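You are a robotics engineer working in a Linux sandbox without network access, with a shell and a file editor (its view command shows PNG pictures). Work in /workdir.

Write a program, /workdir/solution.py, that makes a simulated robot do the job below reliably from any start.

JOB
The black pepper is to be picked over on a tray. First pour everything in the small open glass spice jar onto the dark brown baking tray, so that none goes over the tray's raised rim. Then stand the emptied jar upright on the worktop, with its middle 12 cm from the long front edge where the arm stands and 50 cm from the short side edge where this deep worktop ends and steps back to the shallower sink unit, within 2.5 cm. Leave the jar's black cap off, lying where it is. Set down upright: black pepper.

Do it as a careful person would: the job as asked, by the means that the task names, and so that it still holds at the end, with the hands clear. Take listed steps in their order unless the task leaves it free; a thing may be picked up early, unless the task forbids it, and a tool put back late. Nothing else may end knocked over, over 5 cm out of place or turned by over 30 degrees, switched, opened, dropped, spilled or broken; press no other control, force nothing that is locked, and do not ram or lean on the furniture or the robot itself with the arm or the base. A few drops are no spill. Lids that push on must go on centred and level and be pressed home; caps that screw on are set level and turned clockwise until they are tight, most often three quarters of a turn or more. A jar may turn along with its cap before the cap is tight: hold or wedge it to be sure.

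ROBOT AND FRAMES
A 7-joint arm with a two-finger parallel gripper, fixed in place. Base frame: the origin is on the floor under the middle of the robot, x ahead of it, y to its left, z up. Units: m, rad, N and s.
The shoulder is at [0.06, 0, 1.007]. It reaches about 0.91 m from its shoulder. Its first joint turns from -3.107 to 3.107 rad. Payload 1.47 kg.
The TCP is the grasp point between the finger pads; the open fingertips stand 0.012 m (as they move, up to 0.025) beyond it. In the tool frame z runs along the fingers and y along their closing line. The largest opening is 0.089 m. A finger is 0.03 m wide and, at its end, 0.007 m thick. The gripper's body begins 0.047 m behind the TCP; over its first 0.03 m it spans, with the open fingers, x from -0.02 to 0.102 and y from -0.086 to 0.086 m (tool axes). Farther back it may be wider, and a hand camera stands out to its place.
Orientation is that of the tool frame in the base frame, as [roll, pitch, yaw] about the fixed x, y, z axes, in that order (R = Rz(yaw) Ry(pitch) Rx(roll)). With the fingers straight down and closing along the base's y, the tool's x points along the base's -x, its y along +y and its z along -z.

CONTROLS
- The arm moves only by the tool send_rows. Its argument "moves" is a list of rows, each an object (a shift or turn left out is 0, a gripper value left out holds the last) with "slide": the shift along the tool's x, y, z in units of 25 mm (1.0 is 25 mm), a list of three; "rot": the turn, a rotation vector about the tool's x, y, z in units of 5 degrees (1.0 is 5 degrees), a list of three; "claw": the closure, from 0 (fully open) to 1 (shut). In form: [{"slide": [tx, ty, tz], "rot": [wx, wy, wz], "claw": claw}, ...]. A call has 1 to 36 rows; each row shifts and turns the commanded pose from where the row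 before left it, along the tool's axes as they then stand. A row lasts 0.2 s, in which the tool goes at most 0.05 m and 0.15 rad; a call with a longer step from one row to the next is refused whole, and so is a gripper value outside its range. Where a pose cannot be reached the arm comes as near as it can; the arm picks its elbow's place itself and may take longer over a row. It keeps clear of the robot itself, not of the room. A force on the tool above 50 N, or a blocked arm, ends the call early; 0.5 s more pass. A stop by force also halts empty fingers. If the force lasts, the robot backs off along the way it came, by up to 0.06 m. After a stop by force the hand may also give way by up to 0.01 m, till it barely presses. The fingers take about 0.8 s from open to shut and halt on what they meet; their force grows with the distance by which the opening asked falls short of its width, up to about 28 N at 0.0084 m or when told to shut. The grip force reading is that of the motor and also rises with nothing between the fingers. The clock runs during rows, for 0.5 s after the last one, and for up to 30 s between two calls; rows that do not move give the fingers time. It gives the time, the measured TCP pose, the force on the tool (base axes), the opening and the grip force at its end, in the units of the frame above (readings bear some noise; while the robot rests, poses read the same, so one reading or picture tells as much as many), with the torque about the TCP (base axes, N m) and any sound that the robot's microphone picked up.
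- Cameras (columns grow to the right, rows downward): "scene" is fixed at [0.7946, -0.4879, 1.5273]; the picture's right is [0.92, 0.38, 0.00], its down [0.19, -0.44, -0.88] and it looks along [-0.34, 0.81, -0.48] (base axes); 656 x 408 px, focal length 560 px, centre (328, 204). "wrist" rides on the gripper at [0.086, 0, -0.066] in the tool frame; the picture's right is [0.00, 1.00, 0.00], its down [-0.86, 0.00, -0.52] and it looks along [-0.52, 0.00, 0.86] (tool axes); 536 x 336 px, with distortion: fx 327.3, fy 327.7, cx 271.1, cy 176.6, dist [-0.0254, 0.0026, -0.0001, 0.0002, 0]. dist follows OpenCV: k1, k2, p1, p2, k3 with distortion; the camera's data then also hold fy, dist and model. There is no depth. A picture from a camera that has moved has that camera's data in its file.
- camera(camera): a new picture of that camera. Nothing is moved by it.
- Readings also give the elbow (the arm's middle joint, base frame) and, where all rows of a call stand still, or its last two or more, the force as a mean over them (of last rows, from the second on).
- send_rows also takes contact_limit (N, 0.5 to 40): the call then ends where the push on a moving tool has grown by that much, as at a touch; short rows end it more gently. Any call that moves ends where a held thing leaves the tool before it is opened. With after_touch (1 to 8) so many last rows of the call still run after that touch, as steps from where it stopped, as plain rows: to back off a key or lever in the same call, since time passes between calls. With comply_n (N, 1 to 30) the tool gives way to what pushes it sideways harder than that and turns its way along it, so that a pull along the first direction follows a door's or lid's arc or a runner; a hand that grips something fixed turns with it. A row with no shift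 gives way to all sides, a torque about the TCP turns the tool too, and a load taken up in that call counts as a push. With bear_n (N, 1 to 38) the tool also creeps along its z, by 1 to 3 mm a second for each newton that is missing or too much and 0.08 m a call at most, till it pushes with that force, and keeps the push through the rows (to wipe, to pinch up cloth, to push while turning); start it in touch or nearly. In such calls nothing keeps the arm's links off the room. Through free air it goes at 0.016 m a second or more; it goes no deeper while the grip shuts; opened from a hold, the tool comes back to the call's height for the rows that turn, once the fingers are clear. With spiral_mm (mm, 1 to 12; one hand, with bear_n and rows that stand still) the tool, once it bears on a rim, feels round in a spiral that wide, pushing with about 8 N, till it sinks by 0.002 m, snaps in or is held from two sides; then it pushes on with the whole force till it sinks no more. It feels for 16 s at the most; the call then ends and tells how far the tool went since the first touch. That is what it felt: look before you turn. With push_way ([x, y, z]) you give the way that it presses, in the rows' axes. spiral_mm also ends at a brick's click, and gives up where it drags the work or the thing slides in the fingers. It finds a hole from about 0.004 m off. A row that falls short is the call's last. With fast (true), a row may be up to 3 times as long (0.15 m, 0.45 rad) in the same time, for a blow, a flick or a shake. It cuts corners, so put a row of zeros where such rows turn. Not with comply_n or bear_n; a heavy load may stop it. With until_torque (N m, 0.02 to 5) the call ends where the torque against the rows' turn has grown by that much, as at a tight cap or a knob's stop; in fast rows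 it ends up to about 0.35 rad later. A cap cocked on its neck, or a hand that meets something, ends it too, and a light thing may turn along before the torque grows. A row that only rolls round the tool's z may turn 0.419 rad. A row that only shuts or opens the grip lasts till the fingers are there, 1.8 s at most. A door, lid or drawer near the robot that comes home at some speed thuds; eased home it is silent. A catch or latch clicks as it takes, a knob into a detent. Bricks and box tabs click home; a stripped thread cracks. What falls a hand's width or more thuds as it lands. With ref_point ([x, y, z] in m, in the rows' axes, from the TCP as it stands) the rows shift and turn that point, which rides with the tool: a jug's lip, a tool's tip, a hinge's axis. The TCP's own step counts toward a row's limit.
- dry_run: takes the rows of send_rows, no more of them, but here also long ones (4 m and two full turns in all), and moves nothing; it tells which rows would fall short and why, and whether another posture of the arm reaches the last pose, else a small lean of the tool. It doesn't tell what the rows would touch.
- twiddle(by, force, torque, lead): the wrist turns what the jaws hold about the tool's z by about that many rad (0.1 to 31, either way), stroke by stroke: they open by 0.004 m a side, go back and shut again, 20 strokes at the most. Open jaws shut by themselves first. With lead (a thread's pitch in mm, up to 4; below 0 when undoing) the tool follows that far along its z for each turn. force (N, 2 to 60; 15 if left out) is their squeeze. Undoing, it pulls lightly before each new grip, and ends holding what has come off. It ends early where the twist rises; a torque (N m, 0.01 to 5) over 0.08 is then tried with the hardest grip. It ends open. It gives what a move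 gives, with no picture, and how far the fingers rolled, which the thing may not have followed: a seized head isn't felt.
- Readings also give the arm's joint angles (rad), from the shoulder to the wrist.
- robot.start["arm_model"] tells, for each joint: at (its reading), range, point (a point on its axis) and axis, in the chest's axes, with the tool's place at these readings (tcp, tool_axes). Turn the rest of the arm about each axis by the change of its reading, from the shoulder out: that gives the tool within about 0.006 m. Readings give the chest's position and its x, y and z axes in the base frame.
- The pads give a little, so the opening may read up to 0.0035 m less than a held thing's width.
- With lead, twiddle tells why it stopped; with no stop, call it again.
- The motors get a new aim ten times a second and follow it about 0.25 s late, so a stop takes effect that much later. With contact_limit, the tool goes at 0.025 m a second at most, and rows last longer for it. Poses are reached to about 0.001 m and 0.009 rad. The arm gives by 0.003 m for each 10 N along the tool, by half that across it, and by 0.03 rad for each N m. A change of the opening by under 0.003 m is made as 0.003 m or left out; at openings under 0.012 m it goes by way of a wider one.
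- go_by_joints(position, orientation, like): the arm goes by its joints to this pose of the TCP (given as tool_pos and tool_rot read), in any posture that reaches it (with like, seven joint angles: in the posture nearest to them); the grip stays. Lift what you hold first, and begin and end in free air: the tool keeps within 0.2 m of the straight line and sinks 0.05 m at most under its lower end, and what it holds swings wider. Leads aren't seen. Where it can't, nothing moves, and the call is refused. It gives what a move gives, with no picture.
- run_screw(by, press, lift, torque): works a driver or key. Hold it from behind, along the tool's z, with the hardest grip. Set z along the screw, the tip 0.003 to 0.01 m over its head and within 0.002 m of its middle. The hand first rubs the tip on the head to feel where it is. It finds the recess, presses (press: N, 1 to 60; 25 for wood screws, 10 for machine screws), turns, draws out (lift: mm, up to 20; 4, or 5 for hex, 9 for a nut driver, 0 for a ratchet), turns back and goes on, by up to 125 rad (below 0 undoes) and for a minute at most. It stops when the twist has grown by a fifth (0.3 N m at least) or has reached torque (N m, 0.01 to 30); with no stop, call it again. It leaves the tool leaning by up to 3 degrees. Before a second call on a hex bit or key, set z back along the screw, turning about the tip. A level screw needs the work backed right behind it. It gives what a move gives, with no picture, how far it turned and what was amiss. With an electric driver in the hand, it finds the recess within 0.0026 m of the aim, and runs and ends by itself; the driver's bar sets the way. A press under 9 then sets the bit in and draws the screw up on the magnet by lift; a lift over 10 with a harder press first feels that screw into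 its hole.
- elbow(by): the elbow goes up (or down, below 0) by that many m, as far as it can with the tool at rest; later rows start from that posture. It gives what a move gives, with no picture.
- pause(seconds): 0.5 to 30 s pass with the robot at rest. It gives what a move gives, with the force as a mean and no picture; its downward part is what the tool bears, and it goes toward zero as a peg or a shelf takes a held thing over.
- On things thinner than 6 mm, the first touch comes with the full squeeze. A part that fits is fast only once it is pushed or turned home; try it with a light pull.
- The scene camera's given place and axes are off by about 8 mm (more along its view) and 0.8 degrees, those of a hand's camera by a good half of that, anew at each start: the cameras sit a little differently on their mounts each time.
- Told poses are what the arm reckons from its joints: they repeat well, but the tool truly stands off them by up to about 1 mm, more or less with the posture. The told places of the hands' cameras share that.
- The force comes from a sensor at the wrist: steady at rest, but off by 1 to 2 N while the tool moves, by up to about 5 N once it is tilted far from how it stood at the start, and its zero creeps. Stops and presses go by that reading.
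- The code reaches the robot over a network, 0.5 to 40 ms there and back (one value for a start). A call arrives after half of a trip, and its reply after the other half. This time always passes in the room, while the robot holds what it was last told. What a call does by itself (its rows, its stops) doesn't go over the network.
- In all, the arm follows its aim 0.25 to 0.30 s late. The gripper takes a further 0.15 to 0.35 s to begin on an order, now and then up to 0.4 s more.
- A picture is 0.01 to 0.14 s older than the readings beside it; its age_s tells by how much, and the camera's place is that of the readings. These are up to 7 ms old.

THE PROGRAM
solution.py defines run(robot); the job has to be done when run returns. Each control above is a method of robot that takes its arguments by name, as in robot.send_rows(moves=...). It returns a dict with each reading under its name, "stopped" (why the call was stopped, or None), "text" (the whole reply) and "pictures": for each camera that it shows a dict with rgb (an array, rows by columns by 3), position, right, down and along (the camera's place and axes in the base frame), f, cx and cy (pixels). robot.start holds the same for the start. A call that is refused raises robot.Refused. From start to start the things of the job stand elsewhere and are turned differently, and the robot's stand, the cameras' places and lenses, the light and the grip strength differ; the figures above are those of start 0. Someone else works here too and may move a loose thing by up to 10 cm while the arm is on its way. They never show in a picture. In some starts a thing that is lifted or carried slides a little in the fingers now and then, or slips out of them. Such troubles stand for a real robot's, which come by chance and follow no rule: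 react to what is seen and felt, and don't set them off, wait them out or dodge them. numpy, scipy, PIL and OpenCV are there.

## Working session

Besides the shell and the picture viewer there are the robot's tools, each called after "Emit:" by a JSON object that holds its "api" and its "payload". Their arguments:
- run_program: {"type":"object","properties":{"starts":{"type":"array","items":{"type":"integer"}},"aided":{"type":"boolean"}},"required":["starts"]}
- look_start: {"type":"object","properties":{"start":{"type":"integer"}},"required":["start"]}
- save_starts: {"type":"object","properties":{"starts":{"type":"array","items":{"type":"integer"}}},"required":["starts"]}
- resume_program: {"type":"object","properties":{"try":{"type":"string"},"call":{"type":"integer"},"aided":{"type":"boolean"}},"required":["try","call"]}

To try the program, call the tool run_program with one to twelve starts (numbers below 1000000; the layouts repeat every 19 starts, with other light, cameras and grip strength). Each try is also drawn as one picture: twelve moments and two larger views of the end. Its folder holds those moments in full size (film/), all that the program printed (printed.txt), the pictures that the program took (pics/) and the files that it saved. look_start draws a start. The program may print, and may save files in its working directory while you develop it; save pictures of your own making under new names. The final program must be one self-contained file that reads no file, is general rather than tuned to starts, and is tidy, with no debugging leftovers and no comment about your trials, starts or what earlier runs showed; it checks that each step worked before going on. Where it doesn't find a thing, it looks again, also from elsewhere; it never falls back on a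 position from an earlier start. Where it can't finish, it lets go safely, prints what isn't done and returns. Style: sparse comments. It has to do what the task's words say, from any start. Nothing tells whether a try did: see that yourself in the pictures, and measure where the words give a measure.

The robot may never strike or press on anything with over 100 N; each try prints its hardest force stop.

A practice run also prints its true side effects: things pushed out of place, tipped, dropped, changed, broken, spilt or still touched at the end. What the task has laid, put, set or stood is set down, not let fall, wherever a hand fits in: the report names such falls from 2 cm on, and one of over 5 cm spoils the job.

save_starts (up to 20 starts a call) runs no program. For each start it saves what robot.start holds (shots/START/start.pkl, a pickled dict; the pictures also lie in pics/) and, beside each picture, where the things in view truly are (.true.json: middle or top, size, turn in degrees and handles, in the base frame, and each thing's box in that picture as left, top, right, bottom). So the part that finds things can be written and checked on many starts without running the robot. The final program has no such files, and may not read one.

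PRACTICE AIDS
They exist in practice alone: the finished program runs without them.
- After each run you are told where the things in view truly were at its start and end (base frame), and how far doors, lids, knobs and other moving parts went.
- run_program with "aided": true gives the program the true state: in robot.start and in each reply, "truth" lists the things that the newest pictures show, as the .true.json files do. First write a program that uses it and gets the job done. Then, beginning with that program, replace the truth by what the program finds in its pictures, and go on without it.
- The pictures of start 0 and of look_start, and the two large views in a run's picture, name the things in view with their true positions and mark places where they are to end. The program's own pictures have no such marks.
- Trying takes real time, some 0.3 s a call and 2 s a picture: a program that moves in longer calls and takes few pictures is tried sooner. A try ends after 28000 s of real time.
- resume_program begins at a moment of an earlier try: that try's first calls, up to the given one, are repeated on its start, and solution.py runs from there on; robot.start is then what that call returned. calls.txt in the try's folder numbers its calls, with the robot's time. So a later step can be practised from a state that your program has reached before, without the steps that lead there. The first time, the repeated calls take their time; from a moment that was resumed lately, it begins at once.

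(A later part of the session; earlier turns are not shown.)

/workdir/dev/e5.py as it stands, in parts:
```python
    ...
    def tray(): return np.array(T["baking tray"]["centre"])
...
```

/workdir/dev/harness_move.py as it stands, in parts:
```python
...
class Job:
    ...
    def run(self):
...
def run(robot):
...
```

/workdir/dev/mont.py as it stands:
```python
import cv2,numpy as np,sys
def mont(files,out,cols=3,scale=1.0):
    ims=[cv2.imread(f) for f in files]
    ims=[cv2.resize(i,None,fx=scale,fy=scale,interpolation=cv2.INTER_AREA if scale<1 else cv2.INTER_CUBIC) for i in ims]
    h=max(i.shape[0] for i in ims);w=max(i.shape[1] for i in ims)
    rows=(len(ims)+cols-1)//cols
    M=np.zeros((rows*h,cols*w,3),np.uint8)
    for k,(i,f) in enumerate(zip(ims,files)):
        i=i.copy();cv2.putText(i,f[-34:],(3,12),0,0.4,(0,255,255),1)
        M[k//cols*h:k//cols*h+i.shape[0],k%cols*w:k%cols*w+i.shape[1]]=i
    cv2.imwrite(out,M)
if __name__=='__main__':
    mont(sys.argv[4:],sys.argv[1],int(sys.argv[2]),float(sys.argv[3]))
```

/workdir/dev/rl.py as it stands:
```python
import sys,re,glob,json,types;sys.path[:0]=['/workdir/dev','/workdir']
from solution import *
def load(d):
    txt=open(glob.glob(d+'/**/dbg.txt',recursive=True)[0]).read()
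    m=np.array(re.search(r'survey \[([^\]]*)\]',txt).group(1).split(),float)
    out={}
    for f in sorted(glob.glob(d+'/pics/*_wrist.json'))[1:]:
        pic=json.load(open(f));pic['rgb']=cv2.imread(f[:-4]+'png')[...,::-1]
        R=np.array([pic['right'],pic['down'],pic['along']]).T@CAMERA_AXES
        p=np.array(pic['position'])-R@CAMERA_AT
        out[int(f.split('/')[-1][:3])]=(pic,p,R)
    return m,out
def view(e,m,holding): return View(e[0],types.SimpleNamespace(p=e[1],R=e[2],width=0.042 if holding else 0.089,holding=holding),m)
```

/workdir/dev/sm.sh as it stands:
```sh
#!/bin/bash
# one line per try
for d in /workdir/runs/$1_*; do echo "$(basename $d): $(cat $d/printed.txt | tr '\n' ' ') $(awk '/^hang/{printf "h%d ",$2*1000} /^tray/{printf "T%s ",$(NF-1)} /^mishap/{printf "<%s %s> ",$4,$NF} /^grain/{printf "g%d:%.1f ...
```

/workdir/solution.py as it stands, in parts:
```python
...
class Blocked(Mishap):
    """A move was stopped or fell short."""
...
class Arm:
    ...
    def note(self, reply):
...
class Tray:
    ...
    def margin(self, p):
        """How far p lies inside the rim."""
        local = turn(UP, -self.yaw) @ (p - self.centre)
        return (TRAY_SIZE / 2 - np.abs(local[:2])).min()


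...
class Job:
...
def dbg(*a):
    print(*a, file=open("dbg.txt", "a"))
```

Emit:
{"api": "run_program", "payload": {"starts": [173,174,176,178,179,180,181,182,183,184,185,186]}}

```text
start 173: the program ran to its end; ended at 109 s after 51 calls; force stops 0; side effects: none; picture: runs/024_start173/film.png
truly, at the start (base frame, m): black pepper jar middle [0.361, 0.233, 0.96], turned -171.0 degrees; baking tray middle [0.739, 0.376, 0.922], turned -42.0 degrees; front ledge top [0.948, -0.254, 0.91], turned -45.0 degrees
truly, at the end (base frame, m): black pepper jar middle [0.446, 0.217, 0.96], turned 172.0 degrees; baking tray middle [0.739, 0.376, 0.922], turned -42.0 degrees; lid middle [0.297, 0.41, 0.919], turned -45.0 degrees
truly, parts that move: top pan unit pan drawer slides from 0 (shut) to 475 (open) mm: 0 at the start, 0 to 0 on the way, 0 at the end

start 174: the program ran to its end; ended at 161 s after 89 calls; force stops 0; side effects: none; picture: runs/024_start174/film.png
truly, at the start (base frame, m): black pepper jar middle [0.413, -0.23, 0.96], turned -135.0 degrees; baking tray middle [0.655, -0.117, 0.922], turned -100.0 degrees; lid middle [0.4, 0.13, 0.919], turned -90.0 degrees
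truly, at the end (base frame, m): black pepper jar middle [0.371, -0.108, 0.96], turned -140.0 degrees; baking tray middle [0.655, -0.117, 0.922], turned -100.0 degrees; front ledge top [0.39, -0.8, 0.91], turned -90.0 degrees; lid middle [0.4, 0.13, 0.919], turned -90.0 degrees; wooden spoon middle [0.68, 0.08, 0.918], turned 2.0 degrees; cereal bowl middle [0.68, 0.24, 0.944], turned -90.0 degrees

start 176: the program ran to its end; ended at 108 s after 58 calls; force stops 0; side effects: none; picture: runs/024_start176/film.png
truly, at the start (base frame, m): black pepper jar middle [0.276, -0.469, 0.96], turned -83.0 degrees; baking tray middle [0.48, -0.551, 0.922], turned 137.0 degrees
truly, at the end (base frame, m): black pepper jar middle [0.29, -0.302, 0.96], turned -77.0 degrees; baking tray middle [0.48, -0.551, 0.922], turned 137.0 degrees; lid middle [0.481, -0.155, 0.919], turned -135.0 degrees; wooden spoon middle [0.644, -0.389, 0.918], turned -43.0 degrees

start 178: the program ran to its end; ended at 110 s after 47 calls; force stops 0; side effects: none; picture: runs/024_start178/film.png
truly, at the start (base frame, m): black pepper jar middle [0.684, 0.054, 0.96], turned 159.0 degrees; baking tray middle [0.592, 0.537, 0.922], turned -45.0 degrees; front ledge top [0.912, -0.148, 0.91], turned -45.0 degrees
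truly, at the end (base frame, m): black pepper jar middle [0.411, 0.324, 0.96], turned -157.0 degrees; baking tray middle [0.592, 0.537, 0.922], turned -45.0 degrees; front ledge top [0.912, -0.148, 0.91], turned -45.0 degrees; lid middle [0.261, 0.516, 0.919], turned -45.0 degrees
truly, parts that move: oven mode dial turns from 0 (shut) to 270 (open) degrees: 0 at the start, 0 to 0 on the way, 0 at the end

start 179: the program ran to its end; ended at 99 s after 47 calls; force stops 0; side effects: none; picture: runs/024_start179/film.png
truly, at the start (base frame, m): black pepper jar middle [0.457, 0.01, 0.96], turned -108.0 degrees; baking tray middle [0.667, 0.338, 0.922], turned 134.0 degrees; front ledge top [0.948, -0.325, 0.91], turned -45.0 degrees; lid middle [0.297, 0.34, 0.919], turned -45.0 degrees
truly, at the end (base frame, m): black pepper jar middle [0.447, 0.147, 0.96], turned -91.0 degrees; baking tray middle [0.667, 0.338, 0.922], turned 134.0 degrees; front ledge top [0.948, -0.325, 0.91], turned -45.0 degrees; lid middle [0.297, 0.34, 0.919], turned -45.0 degrees
truly, parts that move: top pan unit pan drawer slides from 0 (shut) to 475 (open) mm: 0 at the start, 0 to 0 on the way, 0 at the end

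start 180: the program ran to its end; ended at 109 s after 53 calls; force stops 0; side effects: none; picture: runs/024_start180/film.png
truly, at the start (base frame, m): black pepper jar middle [0.249, 0.318, 0.96], turned 3.0 degrees; baking tray middle [0.478, 0.488, 0.922], turned -129.0 degrees; lid middle [0.085, 0.552, 0.919], turned -45.0 degrees; wooden spoon middle [0.318, 0.714, 0.918], turned 47.0 degrees
truly, at the end (base frame, m): black pepper jar middle [0.235, 0.362, 0.96], turned -1.0 degrees; baking tray middle [0.478, 0.488, 0.922], turned -129.0 degrees; lid middle [0.085, 0.552, 0.919], turned -45.0 degrees

start 181: the program ran to its end; ended at 107 s after 49 calls; force stops 0; side effects: none; picture: runs/024_start181/film.png
truly, at the start (base frame, m): black pepper jar middle [0.411, 0.367, 0.96], turned -6.0 degrees; baking tray middle [0.584, 0.488, 0.922], turned -45.0 degrees; lid middle [0.191, 0.446, 0.919], turned -45.0 degrees
truly, at the end (base frame, m): black pepper jar middle [0.341, 0.251, 0.96], turned 6.0 degrees; baking tray middle [0.584, 0.488, 0.922], turned -45.0 degrees; lid middle [0.191, 0.446, 0.919], turned -45.0 degrees

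start 182: the program ran to its end; ended at 106 s after 50 calls; force stops 0; side effects: none; picture: runs/024_start182/film.png
truly, at the start (base frame, m): black pepper jar middle [0.374, -0.368, 0.96], turned 156.0 degrees; baking tray middle [0.523, -0.549, 0.922], turned -135.0 degrees; front ledge top [-0.184, -0.806, 0.91], turned -135.0 degrees; lid middle [0.481, -0.155, 0.919], turned -135.0 degrees
truly, at the end (base frame, m): black pepper jar middle [0.292, -0.305, 0.96], turned 139.0 degrees; baking tray middle [0.523, -0.549, 0.922], turned -135.0 degrees; front ledge top [-0.184, -0.806, 0.91], turned -135.0 degrees; lid middle [0.481, -0.155, 0.919], turned -135.0 degrees; top pan unit pan drawer middle [0.425, -0.339, 0.784], slid to 0.0 (shut 0.0, open 0.475); wooden spoon middle [0.644, -0.389, 0.918], turned -43.0 degrees
truly, parts that move: top pan unit pan drawer slides from 0 (shut) to 475 (open) mm: 0 at the start, 0 to 0 on the way, 0 at the end

start 183: the program ran to its end; ended at 106 s after 48 calls; force stops 0; side effects: none; picture: runs/024_start183/film.png
truly, at the start (base frame, m): black pepper jar middle [0.379, 0.263, 0.96], turned -144.0 degrees; baking tray middle [0.693, 0.449, 0.922], turned -37.0 degrees; front ledge top [0.948, -0.183, 0.91], turned -45.0 degrees
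truly, at the end (base frame, m): black pepper jar middle [0.448, 0.291, 0.96], turned -156.0 degrees; baking tray middle [0.693, 0.449, 0.922], turned -37.0 degrees; front ledge top [0.948, -0.183, 0.91], turned -45.0 degrees; lid middle [0.297, 0.481, 0.919], turned -45.0 degrees
truly, parts that move: top pan unit pan drawer slides from 0 (shut) to 475 (open) mm: 0 at the start, 0 to 0 on the way, 0 at the end

start 184: the program ran to its end; ended at 123 s after 59 calls; force stops 0; side effects: none; picture: runs/024_start184/film.png
truly, at the start (base frame, m): black pepper jar middle [0.267, -0.437, 0.96], turned 90.0 degrees; baking tray middle [0.676, -0.184, 0.922], turned -69.0 degrees; lid middle [0.4, 0.13, 0.919], turned -90.0 degrees; wooden spoon middle [0.68, 0.08, 0.918], turned 2.0 degrees; top pan unit pan drawer middle [0.491, -0.039, 0.784], slid to 0.0 (shut 0.0, open 0.475); cereal bowl middle [0.68, 0.24, 0.944], turned -90.0 degrees
truly, at the end (base frame, m): black pepper jar middle [0.371, -0.111, 0.96], turned 113.0 degrees; baking tray middle [0.676, -0.184, 0.922], turned -69.0 degrees; lid middle [0.4, 0.13, 0.919], turned -90.0 degrees; top pan unit pan drawer middle [0.491, -0.039, 0.784], slid to 0.0 (shut 0.0, open 0.475); wooden spoon middle [0.68, 0.08, 0.918], turned 2.0 degrees; cereal bowl middle [0.68, 0.24, 0.944], turned -90.0 degrees
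truly, parts that move: top pan unit pan drawer slides from 0 (shut) to 475 (open) mm: 0 at the start, 0 to 0 on the way, 0 at the end; middle pan unit pan drawer slides from 0 (shut) to 475 (open) mm: 0 at the start, 0 to 0 on the way, 0 at the end

start 185: the program ran to its end; ended at 123 s after 55 calls; force stops 0; side effects: none; picture: runs/024_start185/film.png
truly, at the start (base frame, m): black pepper jar middle [0.198, 0.389, 0.96], turned -10.0 degrees; baking tray middle [0.546, 0.504, 0.922], turned -49.0 degrees; lid middle [0.085, 0.552, 0.919], turned -45.0 degrees
truly, at the end (base frame, m): black pepper jar middle [0.236, 0.358, 0.96], turned -6.0 degrees; baking tray middle [0.546, 0.504, 0.922], turned -49.0 degrees; lid middle [0.085, 0.552, 0.919], turned -45.0 degrees
truly, parts that move: top pan unit pan drawer slides from 0 (shut) to 475 (open) mm: 0 at the start, 0 to 0 on the way, 0 at the end

start 186: the program ran to its end; ended at 120 s after 76 calls; force stops 0; side effects: none; picture: runs/024_start186/film.png
truly, at the start (base frame, m): black pepper jar middle [0.396, 0.2, 0.96], turned -68.0 degrees; baking tray middle [0.661, 0.393, 0.922], turned -136.0 degrees; front ledge top [0.912, -0.219, 0.91], turned -45.0 degrees
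truly, at the end (base frame, m): black pepper jar middle [0.411, 0.252, 0.96], turned -68.0 degrees; baking tray middle [0.661, 0.393, 0.922], turned -136.0 degrees; lid middle [0.261, 0.446, 0.919], turned -45.0 degrees; top pan unit pan drawer middle [0.445, 0.39, 0.784], slid to 0.0 (shut 0.0, open 0.475)
truly, parts that move: top pan unit pan drawer slides from 0 (shut) to 475 (open) mm: 0 at the start, 0 to 0 on the way, 0 at the end; oven mode dial turns from 0 (shut) to 270 (open) degrees: 0 at the start, 0 to 0 on the way, 0 at the end; middle pan unit pan drawer slides from 0 (shut) to 475 (open) mm: 0 at the start, 0 to 0 on the way, 0 at the end
```

Emit:
{"api": "run_program", "payload": {"starts": [187,188,189,190,191,192,193,194,195,196,197,198]}}

```text
start 187: the program ran to its end; ended at 105 s after 51 calls; force stops 0; side effects: none; picture: runs/025_start187/film.png
truly, at the start (base frame, m): black pepper jar middle [0.665, 0.156, 0.96], turned 144.0 degrees; baking tray middle [0.69, 0.524, 0.922], turned -45.0 degrees; front ledge top [0.948, -0.183, 0.91], turned -45.0 degrees
truly, at the end (base frame, m): black pepper jar middle [0.447, 0.289, 0.96], turned 166.0 degrees; baking tray middle [0.69, 0.524, 0.922], turned -45.0 degrees; lid middle [0.297, 0.481, 0.919], turned -45.0 degrees; top pan unit pan drawer middle [0.48, 0.426, 0.784], slid to 0.0 (shut 0.0, open 0.475)
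truly, parts that move: oven mode dial turns from 0 (shut) to 270 (open) degrees: 0 at the start, 0 to 0 on the way, 0 at the end; top pan unit pan drawer slides from 0 (shut) to 475 (open) mm: 0 at the start, 0 to 0 on the way, 0 at the end

start 188: the program ran to its end; ended at 108 s after 47 calls; force stops 0; side effects: none; picture: runs/025_start188/film.png
truly, at the start (base frame, m): black pepper jar middle [0.416, 0.212, 0.96], turned -2.0 degrees; baking tray middle [0.766, 0.355, 0.922], turned 136.0 degrees; lid middle [0.297, 0.41, 0.919], turned -45.0 degrees
truly, at the end (base frame, m): black pepper jar middle [0.445, 0.22, 0.96], turned -7.0 degrees; baking tray middle [0.766, 0.355, 0.922], turned 136.0 degrees; lid middle [0.297, 0.41, 0.919], turned -45.0 degrees; top pan unit pan drawer middle [0.48, 0.355, 0.784], slid to 0.0 (shut 0.0, open 0.475)
truly, parts that move: top pan unit pan drawer slides from 0 (shut) to 475 (open) mm: 0 at the start, 0 to 0 on the way, 0 at the end

start 189: the program ran to its end; ended at 108 s after 47 calls; force stops 0; side effects: none; picture: runs/025_start189/film.png
truly, at the start (base frame, m): black pepper jar middle [0.546, 0.042, 0.96], turned 34.0 degrees; baking tray middle [0.709, 0.414, 0.922], turned -136.0 degrees; lid middle [0.297, 0.41, 0.919], turned -45.0 degrees
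truly, at the end (base frame, m): black pepper jar middle [0.446, 0.217, 0.96], turned 73.0 degrees; baking tray middle [0.709, 0.414, 0.922], turned -136.0 degrees; lid middle [0.297, 0.41, 0.919], turned -45.0 degrees; top pan unit pan drawer middle [0.48, 0.355, 0.784], slid to 0.0 (shut 0.0, open 0.475)
truly, parts that move: oven mode dial turns from 0 (shut) to 270 (open) degrees: 0 at the start, 0 to 0 on the way, 0 at the end; top pan unit pan drawer slides from 0 (shut) to 475 (open) mm: 0 at the start, 0 to 0 on the way, 0 at the end; middle pan unit pan drawer slides from 0 (shut) to 475 (open) mm: 0 at the start, 0 to 0 on the way, 0 at the end

start 190: the program ran to its end; ended at 107 s after 48 calls; force stops 0; side effects: none; picture: runs/025_start190/film.png
truly, at the start (base frame, m): black pepper jar middle [0.655, 0.091, 0.96], turned -33.0 degrees; baking tray middle [0.655, 0.417, 0.922], turned -45.0 degrees; lid middle [0.261, 0.375, 0.919], turned -45.0 degrees; cereal bowl middle [0.382, 0.651, 0.944], turned -45.0 degrees
truly, at the end (base frame, m): black pepper jar middle [0.412, 0.183, 0.96], turned 7.0 degrees; baking tray middle [0.655, 0.417, 0.922], turned -45.0 degrees; lid middle [0.261, 0.375, 0.919], turned -45.0 degrees; top pan unit pan drawer middle [0.445, 0.319, 0.784], slid to 0.0 (shut 0.0, open 0.475)
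truly, parts that move: top pan unit pan drawer slides from 0 (shut) to 475 (open) mm: 0 at the start, 0 to 0 on the way, 0 at the end; middle pan unit pan drawer slides from 0 (shut) to 475 (open) mm: 0 at the start, 0 to 0 on the way, 0 at the end

start 191: the program ran to its end; ended at 132 s after 76 calls; force stops 0; side effects: none; picture: runs/025_start191/film.png
truly, at the start (base frame, m): black pepper jar middle [0.482, 0.49, 0.96], turned -155.0 degrees; baking tray middle [0.191, 0.726, 0.922], turned -88.0 degrees; lid middle [-0.13, 0.4, 0.919], turned 0.0 degrees
truly, at the end (base frame, m): black pepper jar middle [0.113, 0.368, 0.96], turned -103.0 degrees; baking tray middle [0.191, 0.726, 0.922], turned -88.0 degrees; lid middle [-0.13, 0.4, 0.919], turned 0.0 degrees
truly, parts that move: top pan unit pan drawer slides from 0 (shut) to 475 (open) mm: 0 at the start, 0 to 0 on the way, 0 at the end

start 192: the program ran to its end; ended at 105 s after 47 calls; force stops 0; side effects: none; picture: runs/025_start192/film.png
truly, at the start (base frame, m): black pepper jar middle [0.361, 0.233, 0.96], turned -171.0 degrees; baking tray middle [0.739, 0.376, 0.922], turned -42.0 degrees; front ledge top [0.948, -0.254, 0.91], turned -45.0 degrees
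truly, at the end (base frame, m): black pepper jar middle [0.443, 0.218, 0.96], turned 166.0 degrees; baking tray middle [0.739, 0.376, 0.922], turned -42.0 degrees; lid middle [0.297, 0.41, 0.919], turned -45.0 degrees; top pan unit pan drawer middle [0.48, 0.355, 0.784], slid to 0.0 (shut 0.0, open 0.475)
truly, parts that move: top pan unit pan drawer slides from 0 (shut) to 475 (open) mm: 0 at the start, 0 to 0 on the way, 0 at the end; middle pan unit pan drawer slides from 0 (shut) to 475 (open) mm: 0 at the start, 0 to 0 on the way, 0 at the end

start 193: the program ran to its end; ended at 121 s after 52 calls; force stops 0; side effects: none; picture: runs/025_start193/film.png
truly, at the start (base frame, m): black pepper jar middle [0.413, -0.23, 0.96], turned -135.0 degrees; baking tray middle [0.655, -0.117, 0.922], turned -100.0 degrees; front ledge top [0.39, -0.8, 0.91], turned -90.0 degrees
truly, at the end (base frame, m): black pepper jar middle [0.371, -0.112, 0.96], turned -136.0 degrees; baking tray middle [0.655, -0.117, 0.922], turned -100.0 degrees; lid middle [0.4, 0.13, 0.919], turned -90.0 degrees; wooden spoon middle [0.68, 0.08, 0.918], turned 2.0 degrees; cereal bowl middle [0.68, 0.24, 0.944], turned -90.0 degrees

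start 194: the program ran to its end; ended at 121 s after 76 calls; force stops 0; side effects: none; picture: runs/025_start194/film.png
truly, at the start (base frame, m): black pepper jar middle [0.303, -0.325, 0.96], turned -146.0 degrees; baking tray middle [0.594, -0.478, 0.922], turned -135.0 degrees; front ledge top [-0.113, -0.735, 0.91], turned -135.0 degrees
truly, at the end (base frame, m): black pepper jar middle [0.359, -0.233, 0.96], turned -132.0 degrees; baking tray middle [0.594, -0.478, 0.922], turned -135.0 degrees; front ledge top [-0.113, -0.735, 0.91], turned -135.0 degrees; lid middle [0.552, -0.085, 0.919], turned -135.0 degrees; top pan unit pan drawer middle [0.496, -0.268, 0.784], slid to 0.0 (shut 0.0, open 0.475); wooden spoon middle [0.714, -0.318, 0.918], turned -43.0 degrees
truly, parts that move: top pan unit pan drawer slides from 0 (shut) to 475 (open) mm: 0 at the start, 0 to 0 on the way, 0 at the end; oven mode dial turns from 0 (shut) to 270 (open) degrees: 0 at the start, 0 to 0 on the way, 0 at the end; middle pan unit pan drawer slides from 0 (shut) to 475 (open) mm: 0 at the start, 0 to 0 on the way, 0 at the end

start 195: the program ran to its end; ended at 106 s after 54 calls; force stops 0; side effects: none; picture: runs/025_start195/film.png
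truly, at the start (base frame, m): black pepper jar middle [0.276, -0.469, 0.96], turned -83.0 degrees; baking tray middle [0.48, -0.551, 0.922], turned 137.0 degrees
truly, at the end (base frame, m): black pepper jar middle [0.29, -0.306, 0.96], turned -86.0 degrees; baking tray middle [0.48, -0.551, 0.922], turned 137.0 degrees; lid middle [0.481, -0.155, 0.919], turned -135.0 degrees; wooden spoon middle [0.644, -0.389, 0.918], turned -43.0 degrees

start 196: the program ran to its end; ended at 103 s after 47 calls; force stops 0; side effects: none; picture: runs/025_start196/film.png
truly, at the start (base frame, m): black pepper jar middle [0.413, 0.217, 0.96], turned -11.0 degrees; baking tray middle [0.598, 0.433, 0.922], turned 123.0 degrees; front ledge top [0.842, -0.219, 0.91], turned -45.0 degrees
truly, at the end (base frame, m): black pepper jar middle [0.342, 0.25, 0.96], turned 6.0 degrees; baking tray middle [0.598, 0.433, 0.922], turned 123.0 degrees; lid middle [0.191, 0.446, 0.919], turned -45.0 degrees; top pan unit pan drawer middle [0.374, 0.39, 0.784], slid to 0.0 (shut 0.0, open 0.475)
truly, parts that move: top pan unit pan drawer slides from 0 (shut) to 475 (open) mm: 0 at the start, 0 to 0 on the way, 0 at the end; middle pan unit pan drawer slides from 0 (shut) to 475 (open) mm: 0 at the start, 0 to 0 on the way, 0 at the end

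start 197: the program ran to its end; ended at 118 s after 65 calls; force stops 0; side effects: none; picture: runs/025_start197/film.png
truly, at the start (base frame, m): black pepper jar middle [0.684, 0.054, 0.96], turned 159.0 degrees; baking tray middle [0.592, 0.537, 0.922], turned -45.0 degrees; front ledge top [0.912, -0.148, 0.91], turned -45.0 degrees
truly, at the end (base frame, m): black pepper jar middle [0.412, 0.319, 0.96], turned -157.0 degrees; baking tray middle [0.592, 0.537, 0.922], turned -45.0 degrees; front ledge top [0.912, -0.148, 0.91], turned -45.0 degrees; lid middle [0.262, 0.516, 0.919], turned -45.0 degrees; top pan unit pan drawer middle [0.445, 0.461, 0.784], slid to 0.0 (shut 0.0, open 0.475)
truly, parts that move: oven mode dial turns from 0 (shut) to 270 (open) degrees: 0 at the start, 0 to 0 on the way, 0 at the end; top pan unit pan drawer slides from 0 (shut) to 475 (open) mm: 0 at the start, 0 to 0 on the way, 0 at the end; middle pan unit pan drawer slides from 0 (shut) to 475 (open) mm: 0 at the start, 0 to 0 on the way, 0 at the end

start 198: the program ran to its end; ended at 105 s after 51 calls; force stops 0; side effects: none; picture: runs/025_start198/film.png
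truly, at the start (base frame, m): black pepper jar middle [0.457, 0.01, 0.96], turned -108.0 degrees; baking tray middle [0.667, 0.338, 0.922], turned 134.0 degrees; front ledge top [0.948, -0.325, 0.91], turned -45.0 degrees; lid middle [0.297, 0.34, 0.919], turned -45.0 degrees
truly, at the end (base frame, m): black pepper jar middle [0.447, 0.146, 0.96], turned -91.0 degrees; baking tray middle [0.667, 0.338, 0.922], turned 134.0 degrees; front ledge top [0.948, -0.325, 0.91], turned -45.0 degrees; lid middle [0.297, 0.34, 0.919], turned -45.0 degrees; top pan unit pan drawer middle [0.48, 0.284, 0.784], slid to 0.0 (shut 0.0, open 0.475)
truly, parts that move: top pan unit pan drawer slides from 0 (shut) to 475 (open) mm: 0 at the start, 0 to 0 on the way, 0 at the end
```

```bash
cd /workdir; (dev/sm.sh 024; dev/sm.sh 025) | sed -E 's/\[X [^]]*\]/X/g; s/ s0\.[5-7][0-9]?//g'
```

```text
024_start173:  h51 X h51 h47 T0.94 h49 o h49 h47 g180:10.8 X h49 
024_start174:  h71 <slid 0.0412> h83 <slid 0.0416> h49 X h49 X h49 X h51 h49 T0.99 h49 o h49 h51 g180:9.6 X h49 X h49 X h49 
024_start176:  h47 X h49 h49 T0.99 h49 o h49 h49 g180:9.9 X h49 
024_start178:  h49 h49 T0.97 h45 o h49 h51 g180:5.9 
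024_start179:  h49 h47 T0.97 h45 o h47 h49 g180:8.1 
024_start180:  h51 h49 T0.99 X h51 h49 o h49 X h49 h51 g180:8.0 X h51 
024_start181:  h47 h47 T1.0 X h45 h45 o h51 h51 g180:8.3 
024_start182:  h51 h49 T0.99 h49 o h47 h51 g180:8.2 X h51 
024_start183:  h51 h53 T0.94 h51 o h51 h53 g180:7.3 
024_start184:  h51 X h49 X h49 h51 T0.94 h51 o h51 X h51 h49 g180:8.8 X h49 X h51 
024_start185:  h49 X h49 h49 T0.97 h49 o h51 X h49 h53 g180:6.9 X h59 
024_start186:  h55 X h55 X h55 X h53 X h55 h55 T0.92 X h53 X h53 X h53 h53 o h53 X h51 X h55 X h55 h55 g180:8.2 X h55 X h55 
025_start187:  h51 X h51 h51 T0.97 h49 o h55 h65 g180:6.7 
025_start188:  h49 h49 T0.95 h49 o h49 h49 g180:6.6 
025_start189:  h51 h49 T0.93 h51 o h47 h51 g180:7.9 
025_start190:  h53 h53 T0.99 h51 o h51 h51 g180:8.6 
025_start191:  h71 <slid 0.0419> h49 X h51 X h49 h51 T0.92 X h49 h49 o h53 h53 g180:11.4 
025_start192:  h49 h49 T0.95 h49 o h49 h49 g180:10.3 
025_start193:  h53 X h53 h53 T0.98 h51 o h51 h51 g180:9.7 X h51 
025_start194:  h51 X h51 X h53 h53 T0.98 X h53 X h53 h51 o h51 X h49 X h53 h51 g180:4.5 
025_start195:  h51 h51 T0.99 h55 o h55 h53 g180:9.5 
025_start196:  h47 h49 T0.99 h47 o h47 h49 g180:8.2 
025_start197:  h49 X h49 X h49 X h49 h49 T0.99 X h49 X h49 h55 o h59 X h57 X h57 h55 g180:8.8 X h57 
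025_start198:  h49 X h47 X h49 h49 T0.96 h47 o h47 h49 g180:7.0 
```

```bash
cd /workdir; cat > dev/harness_drop.txt <<'E'


import os
rng = np.random.default_rng(int.from_bytes(os.urandom(4), "little"))
PLAN = [(0, rng.choice([-0.03, -0.022, -0.01, 0.0, 0.012, 0.025, 0.06, 0.1])), (1, rng.choice([0.1, 0.07, 0.03, 0.015, 0.0, -0.02, -0.05]))]
_follow, _init = Arm.follow, Job.__init__
def init(self, robot):
    _init(self, robot); self.arm.job = self
def follow(self, poses, **o):
    job = self.job
    if self.holding and o.get("contact_limit", 9) < 2.5:
        for phase, m in PLAN:
            ms = np.array([job.tray.margin(p) for p, _ in poses]) - m
            k = np.flatnonzero(np.diff(ms > 0))
            if phase == min(job.pours, 1) and len(k):
                k = k[0] + 1
                _follow(self, poses[:k], **o)
                PLAN.remove((phase, m))
                self.robot.send_rows(moves=[{"claw": 0.49}])
                r = self.robot.send_rows(moves=[{"claw": 1.0}])
                go_on = rng.random() < 0.5
                dbg("mishap FAKE x drop%d@%.3f%s" % (phase, job.tray.margin(self.p), "+" * go_on), r["width"])
                self.note(r)
                if go_on:
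                    return _follow(self, poses[k:], **o)
                raise Blocked("fake")
    _follow(self, poses, **o)
Arm.follow, Job.__init__ = follow, init
E
cat dev/sol_v8.py dev/harness_drop.txt > solution.py; python -c "import solution"
```

```text
(no output)
```

Emit:
{"api": "run_program", "payload": {"starts": [0,1,2,3,4,5,6,9,12,13,16,17], "aided": true}}

```text
start 0: the program ran to its end; ended at 213 s after 104 calls; force stops 0; side effects: none; picture: runs/026_start0/film.png
truly, at the start (base frame, m): black pepper jar middle [0.655, 0.091, 0.96], turned -33.0 degrees; baking tray middle [0.655, 0.417, 0.922], turned -45.0 degrees; front ledge top [0.912, -0.29, 0.91], turned -45.0 degrees
truly, at the end (base frame, m): black pepper jar middle [0.411, 0.184, 0.96], turned -19.0 degrees; baking tray middle [0.655, 0.417, 0.922], turned -45.0 degrees; lid middle [0.261, 0.375, 0.919], turned -45.0 degrees; top pan unit pan drawer middle [0.445, 0.319, 0.784], slid to 0.0 (shut 0.0, open 0.475)
truly, parts that move: top pan unit pan drawer slides from 0 (shut) to 475 (open) mm: 0 at the start, 0 to 0 on the way, 0 at the end; middle pan unit pan drawer slides from 0 (shut) to 475 (open) mm: 0 at the start, 0 to 0 on the way, 0 at the end

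start 1: the program ran to its end; ended at 270 s after 177 calls; force stops 0; side effects: spice tipped; spilled 16 ml or g; something was spilt; picture: runs/026_start1/film.png
truly, at the start (base frame, m): black pepper jar middle [0.482, 0.49, 0.96], turned -155.0 degrees; baking tray middle [0.191, 0.726, 0.922], turned -88.0 degrees; lid middle [-0.13, 0.4, 0.919], turned 0.0 degrees
truly, at the end (base frame, m): black pepper jar middle [0.219, 0.552, 0.96], turned 114.0 degrees; baking tray middle [0.191, 0.726, 0.922], turned -88.0 degrees; wooden spoon middle [-0.08, 0.68, 0.918], turned 92.0 degrees; lid middle [-0.13, 0.4, 0.919], turned 0.0 degrees; top pan unit pan drawer middle [0.039, 0.491, 0.784], slid to 0.0 (shut 0.0, open 0.475)
truly, parts that move: oven mode dial turns from 0 (shut) to 270 (open) degrees: 0 at the start, 0 to 0 on the way, 0 at the end; top pan unit pan drawer slides from 0 (shut) to 475 (open) mm: 0 at the start, 0 to 0 on the way, 0 at the end; middle pan unit pan drawer slides from 0 (shut) to 475 (open) mm: 0 at the start, 0 to 0 on the way, 0 at the end
Stopped: the jar couldn't be gripped.
Not done: the pepper wasn't seen poured out on the tray.
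Not done: the jar wasn't seen standing at its spot.

start 2: the program ran to its end; ended at 211 s after 113 calls; force stops 0; side effects: none; picture: runs/026_start2/film.png
truly, at the start (base frame, m): black pepper jar middle [0.361, 0.233, 0.96], turned -171.0 degrees; baking tray middle [0.739, 0.376, 0.922], turned -42.0 degrees
truly, at the end (base frame, m): black pepper jar middle [0.448, 0.219, 0.96], turned 164.0 degrees; baking tray middle [0.739, 0.376, 0.922], turned -42.0 degrees; lid middle [0.297, 0.41, 0.919], turned -45.0 degrees; top pan unit pan drawer middle [0.48, 0.355, 0.784], slid to 0.0 (shut 0.0, open 0.475)
truly, parts that move: top pan unit pan drawer slides from 0 (shut) to 475 (open) mm: 0 at the start, 0 to 0 on the way, 0 at the end; middle pan unit pan drawer slides from 0 (shut) to 475 (open) mm: 0 at the start, 0 to 0 on the way, 0 at the end

start 3: the program ran to its end; ended at 158 s after 74 calls; force stops 0; side effects: none; picture: runs/026_start3/film.png
truly, at the start (base frame, m): black pepper jar middle [0.413, -0.23, 0.96], turned -135.0 degrees; baking tray middle [0.655, -0.117, 0.922], turned -100.0 degrees; front ledge top [0.39, -0.8, 0.91], turned -90.0 degrees
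truly, at the end (base frame, m): black pepper jar middle [0.371, -0.108, 0.96], turned -140.0 degrees; baking tray middle [0.655, -0.117, 0.922], turned -100.0 degrees; front ledge top [0.39, -0.8, 0.91], turned -90.0 degrees; lid middle [0.4, 0.13, 0.919], turned -90.0 degrees; top pan unit pan drawer middle [0.491, -0.039, 0.784], slid to 0.0 (shut 0.0, open 0.475); wooden spoon middle [0.68, 0.08, 0.918], turned 2.0 degrees; cereal bowl middle [0.68, 0.24, 0.944], turned -90.0 degrees
truly, parts that move: top pan unit pan drawer slides from 0 (shut) to 475 (open) mm: 0 at the start, 0 to 0 on the way, 0 at the end

start 4: the program ran to its end; ended at 278 s after 150 calls; force stops 0; side effects: none; picture: runs/026_start4/film.png
truly, at the start (base frame, m): black pepper jar middle [0.303, -0.325, 0.96], turned -146.0 degrees; baking tray middle [0.594, -0.478, 0.922], turned -135.0 degrees; front ledge top [-0.113, -0.735, 0.91], turned -135.0 degrees; lid middle [0.552, -0.085, 0.919], turned -135.0 degrees
truly, at the end (base frame, m): black pepper jar middle [0.363, -0.235, 0.96], turned -90.0 degrees; baking tray middle [0.592, -0.475, 0.922], turned -135.0 degrees; top pan unit pan drawer middle [0.496, -0.268, 0.784], slid to 0.0 (shut 0.0, open 0.475); wooden spoon middle [0.714, -0.318, 0.918], turned -43.0 degrees
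truly, parts that move: top pan unit pan drawer slides from 0 (shut) to 475 (open) mm: 0 at the start, 0 to 0 on the way, 0 at the end; oven mode dial turns from 0 (shut) to 270 (open) degrees: 0 at the start, 0 to 0 on the way, 0 at the end; middle pan unit pan drawer slides from 0 (shut) to 475 (open) mm: 0 at the start, 0 to 0 on the way, 0 at the end

start 5: the program ran to its end; ended at 218 s after 99 calls; force stops 0; side effects: none; picture: runs/026_start5/film.png
truly, at the start (base frame, m): black pepper jar middle [0.276, -0.469, 0.96], turned -83.0 degrees; baking tray middle [0.48, -0.551, 0.922], turned 137.0 degrees
truly, at the end (base frame, m): black pepper jar middle [0.291, -0.302, 0.96], turned -73.0 degrees; baking tray middle [0.48, -0.551, 0.922], turned 137.0 degrees; lid middle [0.481, -0.155, 0.919], turned -135.0 degrees; top pan unit pan drawer middle [0.425, -0.339, 0.784], slid to 0.0 (shut 0.0, open 0.475); wooden spoon middle [0.644, -0.389, 0.918], turned -43.0 degrees
truly, parts that move: top pan unit pan drawer slides from 0 (shut) to 475 (open) mm: 0 at the start, 0 to 0 on the way, 0 at the end

start 6: the program ran to its end; ended at 228 s after 116 calls; force stops 0; side effects: none; picture: runs/026_start6/film.png
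truly, at the start (base frame, m): black pepper jar middle [0.413, 0.216, 0.96], turned -11.0 degrees; baking tray middle [0.598, 0.433, 0.922], turned 123.0 degrees; front ledge top [0.841, -0.219, 0.91], turned -45.0 degrees
truly, at the end (base frame, m): black pepper jar middle [0.339, 0.258, 0.96], turned -2.0 degrees; baking tray middle [0.598, 0.433, 0.922], turned 123.0 degrees; lid middle [0.191, 0.445, 0.919], turned -45.0 degrees

start 9: the program ran to its end; ended at 180 s after 105 calls; force stops 0; side effects: none; picture: runs/026_start9/film.png
truly, at the start (base frame, m): black pepper jar middle [0.249, 0.318, 0.96], turned 3.0 degrees; baking tray middle [0.478, 0.488, 0.922], turned -129.0 degrees; lid middle [0.085, 0.552, 0.919], turned -45.0 degrees; top pan unit pan drawer middle [0.268, 0.496, 0.784], slid to 0.0 (shut 0.0, open 0.475)
truly, at the end (base frame, m): black pepper jar middle [0.235, 0.359, 0.96], turned -6.0 degrees; baking tray middle [0.478, 0.488, 0.922], turned -129.0 degrees; lid middle [0.085, 0.552, 0.919], turned -45.0 degrees
truly, parts that move: top pan unit pan drawer slides from 0 (shut) to 475 (open) mm: 0 at the start, 0 to 0 on the way, 0 at the end

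start 12: the program ran to its end; ended at 225 s after 138 calls; force stops 0; side effects: spice tipped; spice was dropped, not set down; picture: runs/026_start12/film.png
truly, at the start (base frame, m): black pepper jar middle [0.379, 0.263, 0.96], turned -144.0 degrees; baking tray middle [0.693, 0.449, 0.922], turned -37.0 degrees; front ledge top [0.948, -0.183, 0.91], turned -45.0 degrees
truly, at the end (base frame, m): black pepper jar middle [0.674, 0.377, 0.936], turned 107.0 degrees; baking tray middle [0.693, 0.449, 0.922], turned -37.0 degrees; lid middle [0.297, 0.481, 0.919], turned -45.0 degrees
truly, parts that move: top pan unit pan drawer slides from 0 (shut) to 475 (open) mm: 0 at the start, 0 to 0 on the way, 0 at the end; oven mode dial turns from 0 (shut) to 270 (open) degrees: 0 at the start, 0 to 0 on the way, 0 at the end
Stopped: the jar wasn't found.
Not done: the pepper wasn't seen poured out on the tray.
Not done: the jar wasn't seen standing at its spot.

start 13: the program ran to its end; ended at 331 s after 179 calls; force stops 0; side effects: none; picture: runs/026_start13/film.png
truly, at the start (base frame, m): black pepper jar middle [0.267, -0.437, 0.96], turned 90.0 degrees; baking tray middle [0.676, -0.184, 0.922], turned -69.0 degrees; front ledge top [0.39, -0.8, 0.91], turned -90.0 degrees
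truly, at the end (base frame, m): black pepper jar middle [0.372, -0.104, 0.96], turned 130.0 degrees; baking tray middle [0.676, -0.184, 0.922], turned -69.0 degrees; front ledge top [0.39, -0.8, 0.91], turned -90.0 degrees

start 16: the program ran to its end; ended at 212 s after 117 calls; force stops 0; side effects: none; picture: runs/026_start16/film.png
truly, at the start (base frame, m): black pepper jar middle [0.665, 0.156, 0.96], turned 144.0 degrees; baking tray middle [0.69, 0.523, 0.922], turned -45.0 degrees; front ledge top [0.948, -0.184, 0.91], turned -45.0 degrees
truly, at the end (base frame, m): black pepper jar middle [0.446, 0.289, 0.96], turned 136.0 degrees; baking tray middle [0.69, 0.523, 0.922], turned -45.0 degrees; lid middle [0.297, 0.481, 0.919], turned -45.0 degrees; top pan unit pan drawer middle [0.48, 0.425, 0.784], slid to 0.0 (shut 0.0, open 0.475)
truly, parts that move: top pan unit pan drawer slides from 0 (shut) to 475 (open) mm: 0 at the start, 0 to 0 on the way, 0 at the end; middle pan unit pan drawer slides from 0 (shut) to 475 (open) mm: 0 at the start, 0 to 0 on the way, 0 at the end

start 17: the program ran to its end; ended at 240 s after 124 calls; force stops 0; side effects: none; picture: runs/026_start17/film.png
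truly, at the start (base frame, m): black pepper jar middle [0.416, 0.212, 0.96], turned -2.0 degrees; baking tray middle [0.766, 0.355, 0.922], turned 136.0 degrees; lid middle [0.297, 0.41, 0.919], turned -45.0 degrees
truly, at the end (base frame, m): black pepper jar middle [0.446, 0.211, 0.96], turned -16.0 degrees; baking tray middle [0.766, 0.355, 0.922], turned 136.0 degrees; lid middle [0.297, 0.41, 0.919], turned -45.0 degrees; top pan unit pan drawer middle [0.48, 0.355, 0.784], slid to 0.0 (shut 0.0, open 0.475)
truly, parts that move: top pan unit pan drawer slides from 0 (shut) to 475 (open) mm: 0 at the start, 0 to 0 on the way, 0 at the end; middle pan unit pan drawer slides from 0 (shut) to 475 (open) mm: 0 at the start, 0 to 0 on the way, 0 at the end
```

```bash
cd /workdir; cp dev/sol_v8.py solution.py; dev/sm.sh 026 | sed -E 's/\[X [^]]*\]/X/g; s/ s0\.[5-7][0-9]?//g'
```

```text
026_start0:  h53 X h51 h51 T0.96 <drop0@-0.008+ 0.0445> X h99 <slid 0.0445> h51 h53 T0.97 h51 o h51 <drop1@0.036+ 0.0422> X h83 <slid 0.0422> h55 h53 T0.95 h53 o h53 h53 g180:7.9 
026_start1: Stopped: the jar couldn't be gripped. Not done: the pepper wasn't seen poured out on the tray. Not done: the jar wasn't seen standing at its spot.  S0.31 L0.3 S0.57 h49 X h85 <slid 0.0432> h51 X h51 X h51 h51 T0.92 <drop0@0.018+ 0.0> <slipped 0.0> s0.27 S0.33 L0.53 L0.43 L0.45 s0.47 s0.39 S0.46 L0.3 S0.33 L0.33 S0.41 L0.31 S0.59 s0.37 s0.38 S0.44 L0.31 S0.32 L0.34 S0.42 L0.28 S0.59 s0.49 s0.39 s0.47 s0.36 S0.46 L0.31 S0.31 L0.34 S0.4 L0.32 S0.6 
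026_start12: Stopped: the jar wasn't found. Not done: the pepper wasn't seen poured out on the tray. Not done: the jar wasn't seen standing at its spot.  h89 <slid 0.0412> h53 X h91 <slid 0.042> h53 h53 T0.94 X h53 <drop0@0.018 0.0> <slipped 0.0> s0.2 S0.27 L0.37 S0.32 L0.45 L0.41 L0.37 S0.38 L0.4 L0.5 <fell 0.0888> s0.2 S0.28 L0.37 S0.33 L0.42 L0.39 L0.38 L0.4 S0.38 L0.37 S0.28 L0.41 L0.38 L0.38 L0.41 S0.23 L0.29 
026_start13:  h73 <slid 0.0425> h45 X h47 X h45 X h45 <drop0@-0.035 0.0425> X h81 <slid 0.0425> h45 X h47 h45 T0.96 h51 o h47 T0.95 h53 o h51 <drop1@0.007+ 0.0415> h93 <slid 0.0415> h79 <slid 0.0415> h73 <slid 0.0412> h79 <slid 0.0412> s0.48 h45 h45 T0.95 h51 o h45 T0.96 h45 o h39 h39 g180:10.5 X h41 
026_start16:  h49 X h51 h51 T0.98 <drop0@-0.036 0.0424> X h85 <slid 0.0424> h51 h51 T0.99 h49 o h45 <drop1@-0.019+ 0.0348> X h99 <slid 0.0331> h75 <slid 0.0428> h51 h51 T0.92 h49 o h49 h59 g180:9.5 
026_start17:  h49 h49 T0.96 <drop0@0.051+ 0.0416> X h83 <slid 0.0416> h81 <slid 0.0412> h83 <slid 0.0412> h51 h49 T0.96 h49 o h41 <drop1@0.069+ 0.042> X h81 <slid 0.042> h49 h49 T0.95 h51 o h47 h53 g180:6.9 
026_start2:  h51 X h49 X h51 X h51 h51 T0.97 <drop0@-0.011+ 0.042> X h77 <slid 0.042> h51 h51 T0.97 h51 o h49 X h53 <drop1@-0.043+ 0.0367> X h99 <slid 0.0363> h51 h51 T0.93 h55 o h59 h55 g180:10.2 X h63 
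026_start3:  h45 h47 T0.99 <drop0@0.023+ 0.0413> X h77 <slid 0.0413> h49 h49 T0.99 h49 o h49 <drop1@-0.015 0.0413> X h59 h59 g180:7.6 
026_start4:  h47 X h47 h49 T0.97 X h47 <drop0@0.011+ 0.0415> h99 <slid 0.0415> h49 h47 T0.98 h49 o h47 <drop1@0.065+ 0.0415> X h77 <slid 0.0415> s0.4 s0.41 s0.42 h69 <slid 0.0412> h63 X h61 X h99 <slid 0.0412> s0.45 s0.44 s0.43 h49 h55 T0.95 X h53 h55 o h49 X h47 h47 g180:7.0 X h47 
026_start5:  h49 h49 T0.99 <drop0@0.099+ 0.0422> X h77 <slid 0.0422> h55 h51 T0.99 h53 o h53 <drop1@0.033 0.0413> X h83 <slid 0.0413> h53 h51 T0.97 h53 o h55 h49 g180:8.6 
026_start6:  h49 h49 T0.99 X h49 <drop0@0.054+ 0.0412> X h79 <slid 0.0412> h49 h51 T0.99 X h47 h49 o h49 <drop1@0.020 0.0425> X h81 <slid 0.0425> h55 X h51 h51 T0.95 X h49 h49 o h51 X h51 X h49 h51 g180:8.5 X h51 
026_start9:  h49 h49 T0.97 <drop0@-0.022 0.0422> X h83 <slid 0.0422> h49 h49 T0.97 h51 o h49 <drop1@0.001+ 0.0414> h63 g180:7.9 X h99 <slid 0.0327> h75 <slid 0.041> h49 
```

```bash
cd /workdir; grep -A9 'FAKE' runs/026_start1/dbg.txt | cut -c1-90; grep -A18 'FAKE' runs/026_start12/dbg.txt | cut -c1-90; python - <<'E'
import sys;sys.path[:0]=['dev','.']
from rl import *
import subprocess
fs=[]
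for d,n0 in (('runs/026_start1',None),('runs/026_start12',None)):
    m,P=load(d);ks=sorted(P)
    z=[P[k][1][2] for k in ks]
    i=next(i for i in range(15,len(ks)) if z[i]>1.2)
    fs+=['%s/pics/%03d_wrist.png'%(d,k) for k in ks[i-1:i+5]]
subprocess.run(['python3','dev/mont.py','dev/a.png','4','0.75']+fs)
E
```

```text
mishap FAKE x drop0@0.018+ 0.0
mishap the jar slipped out of the fingers [0.186 0.62  0.993] 0.0
down [0.1862 0.6195 0.993 ] 0.0
sight [0.3174 0.7537 0.915 ] 0.27
search [0.153 0.694 0.91 ] 0.33
lying [0.156 0.649 0.931] 94 0.53
lying [0.156 0.707 0.936] 270 0.43
lying [0.155 0.707 0.936] 270 0.45
down [0.2252 0.5428 1.0005] 0.0424
sight [0.2184 0.5554 0.91  ] 0.47
mishap FAKE x drop0@0.018 0.0
mishap the jar slipped out of the fingers [0.596 0.336 1.002] 0.0
down [0.5963 0.3363 1.0018] 0.0
sight [0.6802 0.2859 0.915 ] 0.2
search [0.633 0.364 0.91 ] 0.27
lying [0.809 0.342 0.931] 228 0.37
search [0.642 0.361 0.91 ] 0.32
lying [0.624 0.362 0.931] 12 0.45
lying [0.695 0.38  0.936] 196 0.41
lying [0.695 0.273 0.936] 144 0.37
search [0.487 0.04  0.91 ] 0.38
lying [0.709 0.269 0.931] 316 0.4
lying [0.708 0.269 0.931] 318 0.5
mishap the arm fell short [0.729 0.225 1.066] 0.0888
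down [0.7293 0.2251 1.0663] 0.0888
sight [0.6795 0.2859 0.915 ] 0.2
search [0.644 0.368 0.91 ] 0.28
lying [0.798 0.328 0.931] 228 0.37
search [0.642 0.361 0.91 ] 0.33
```

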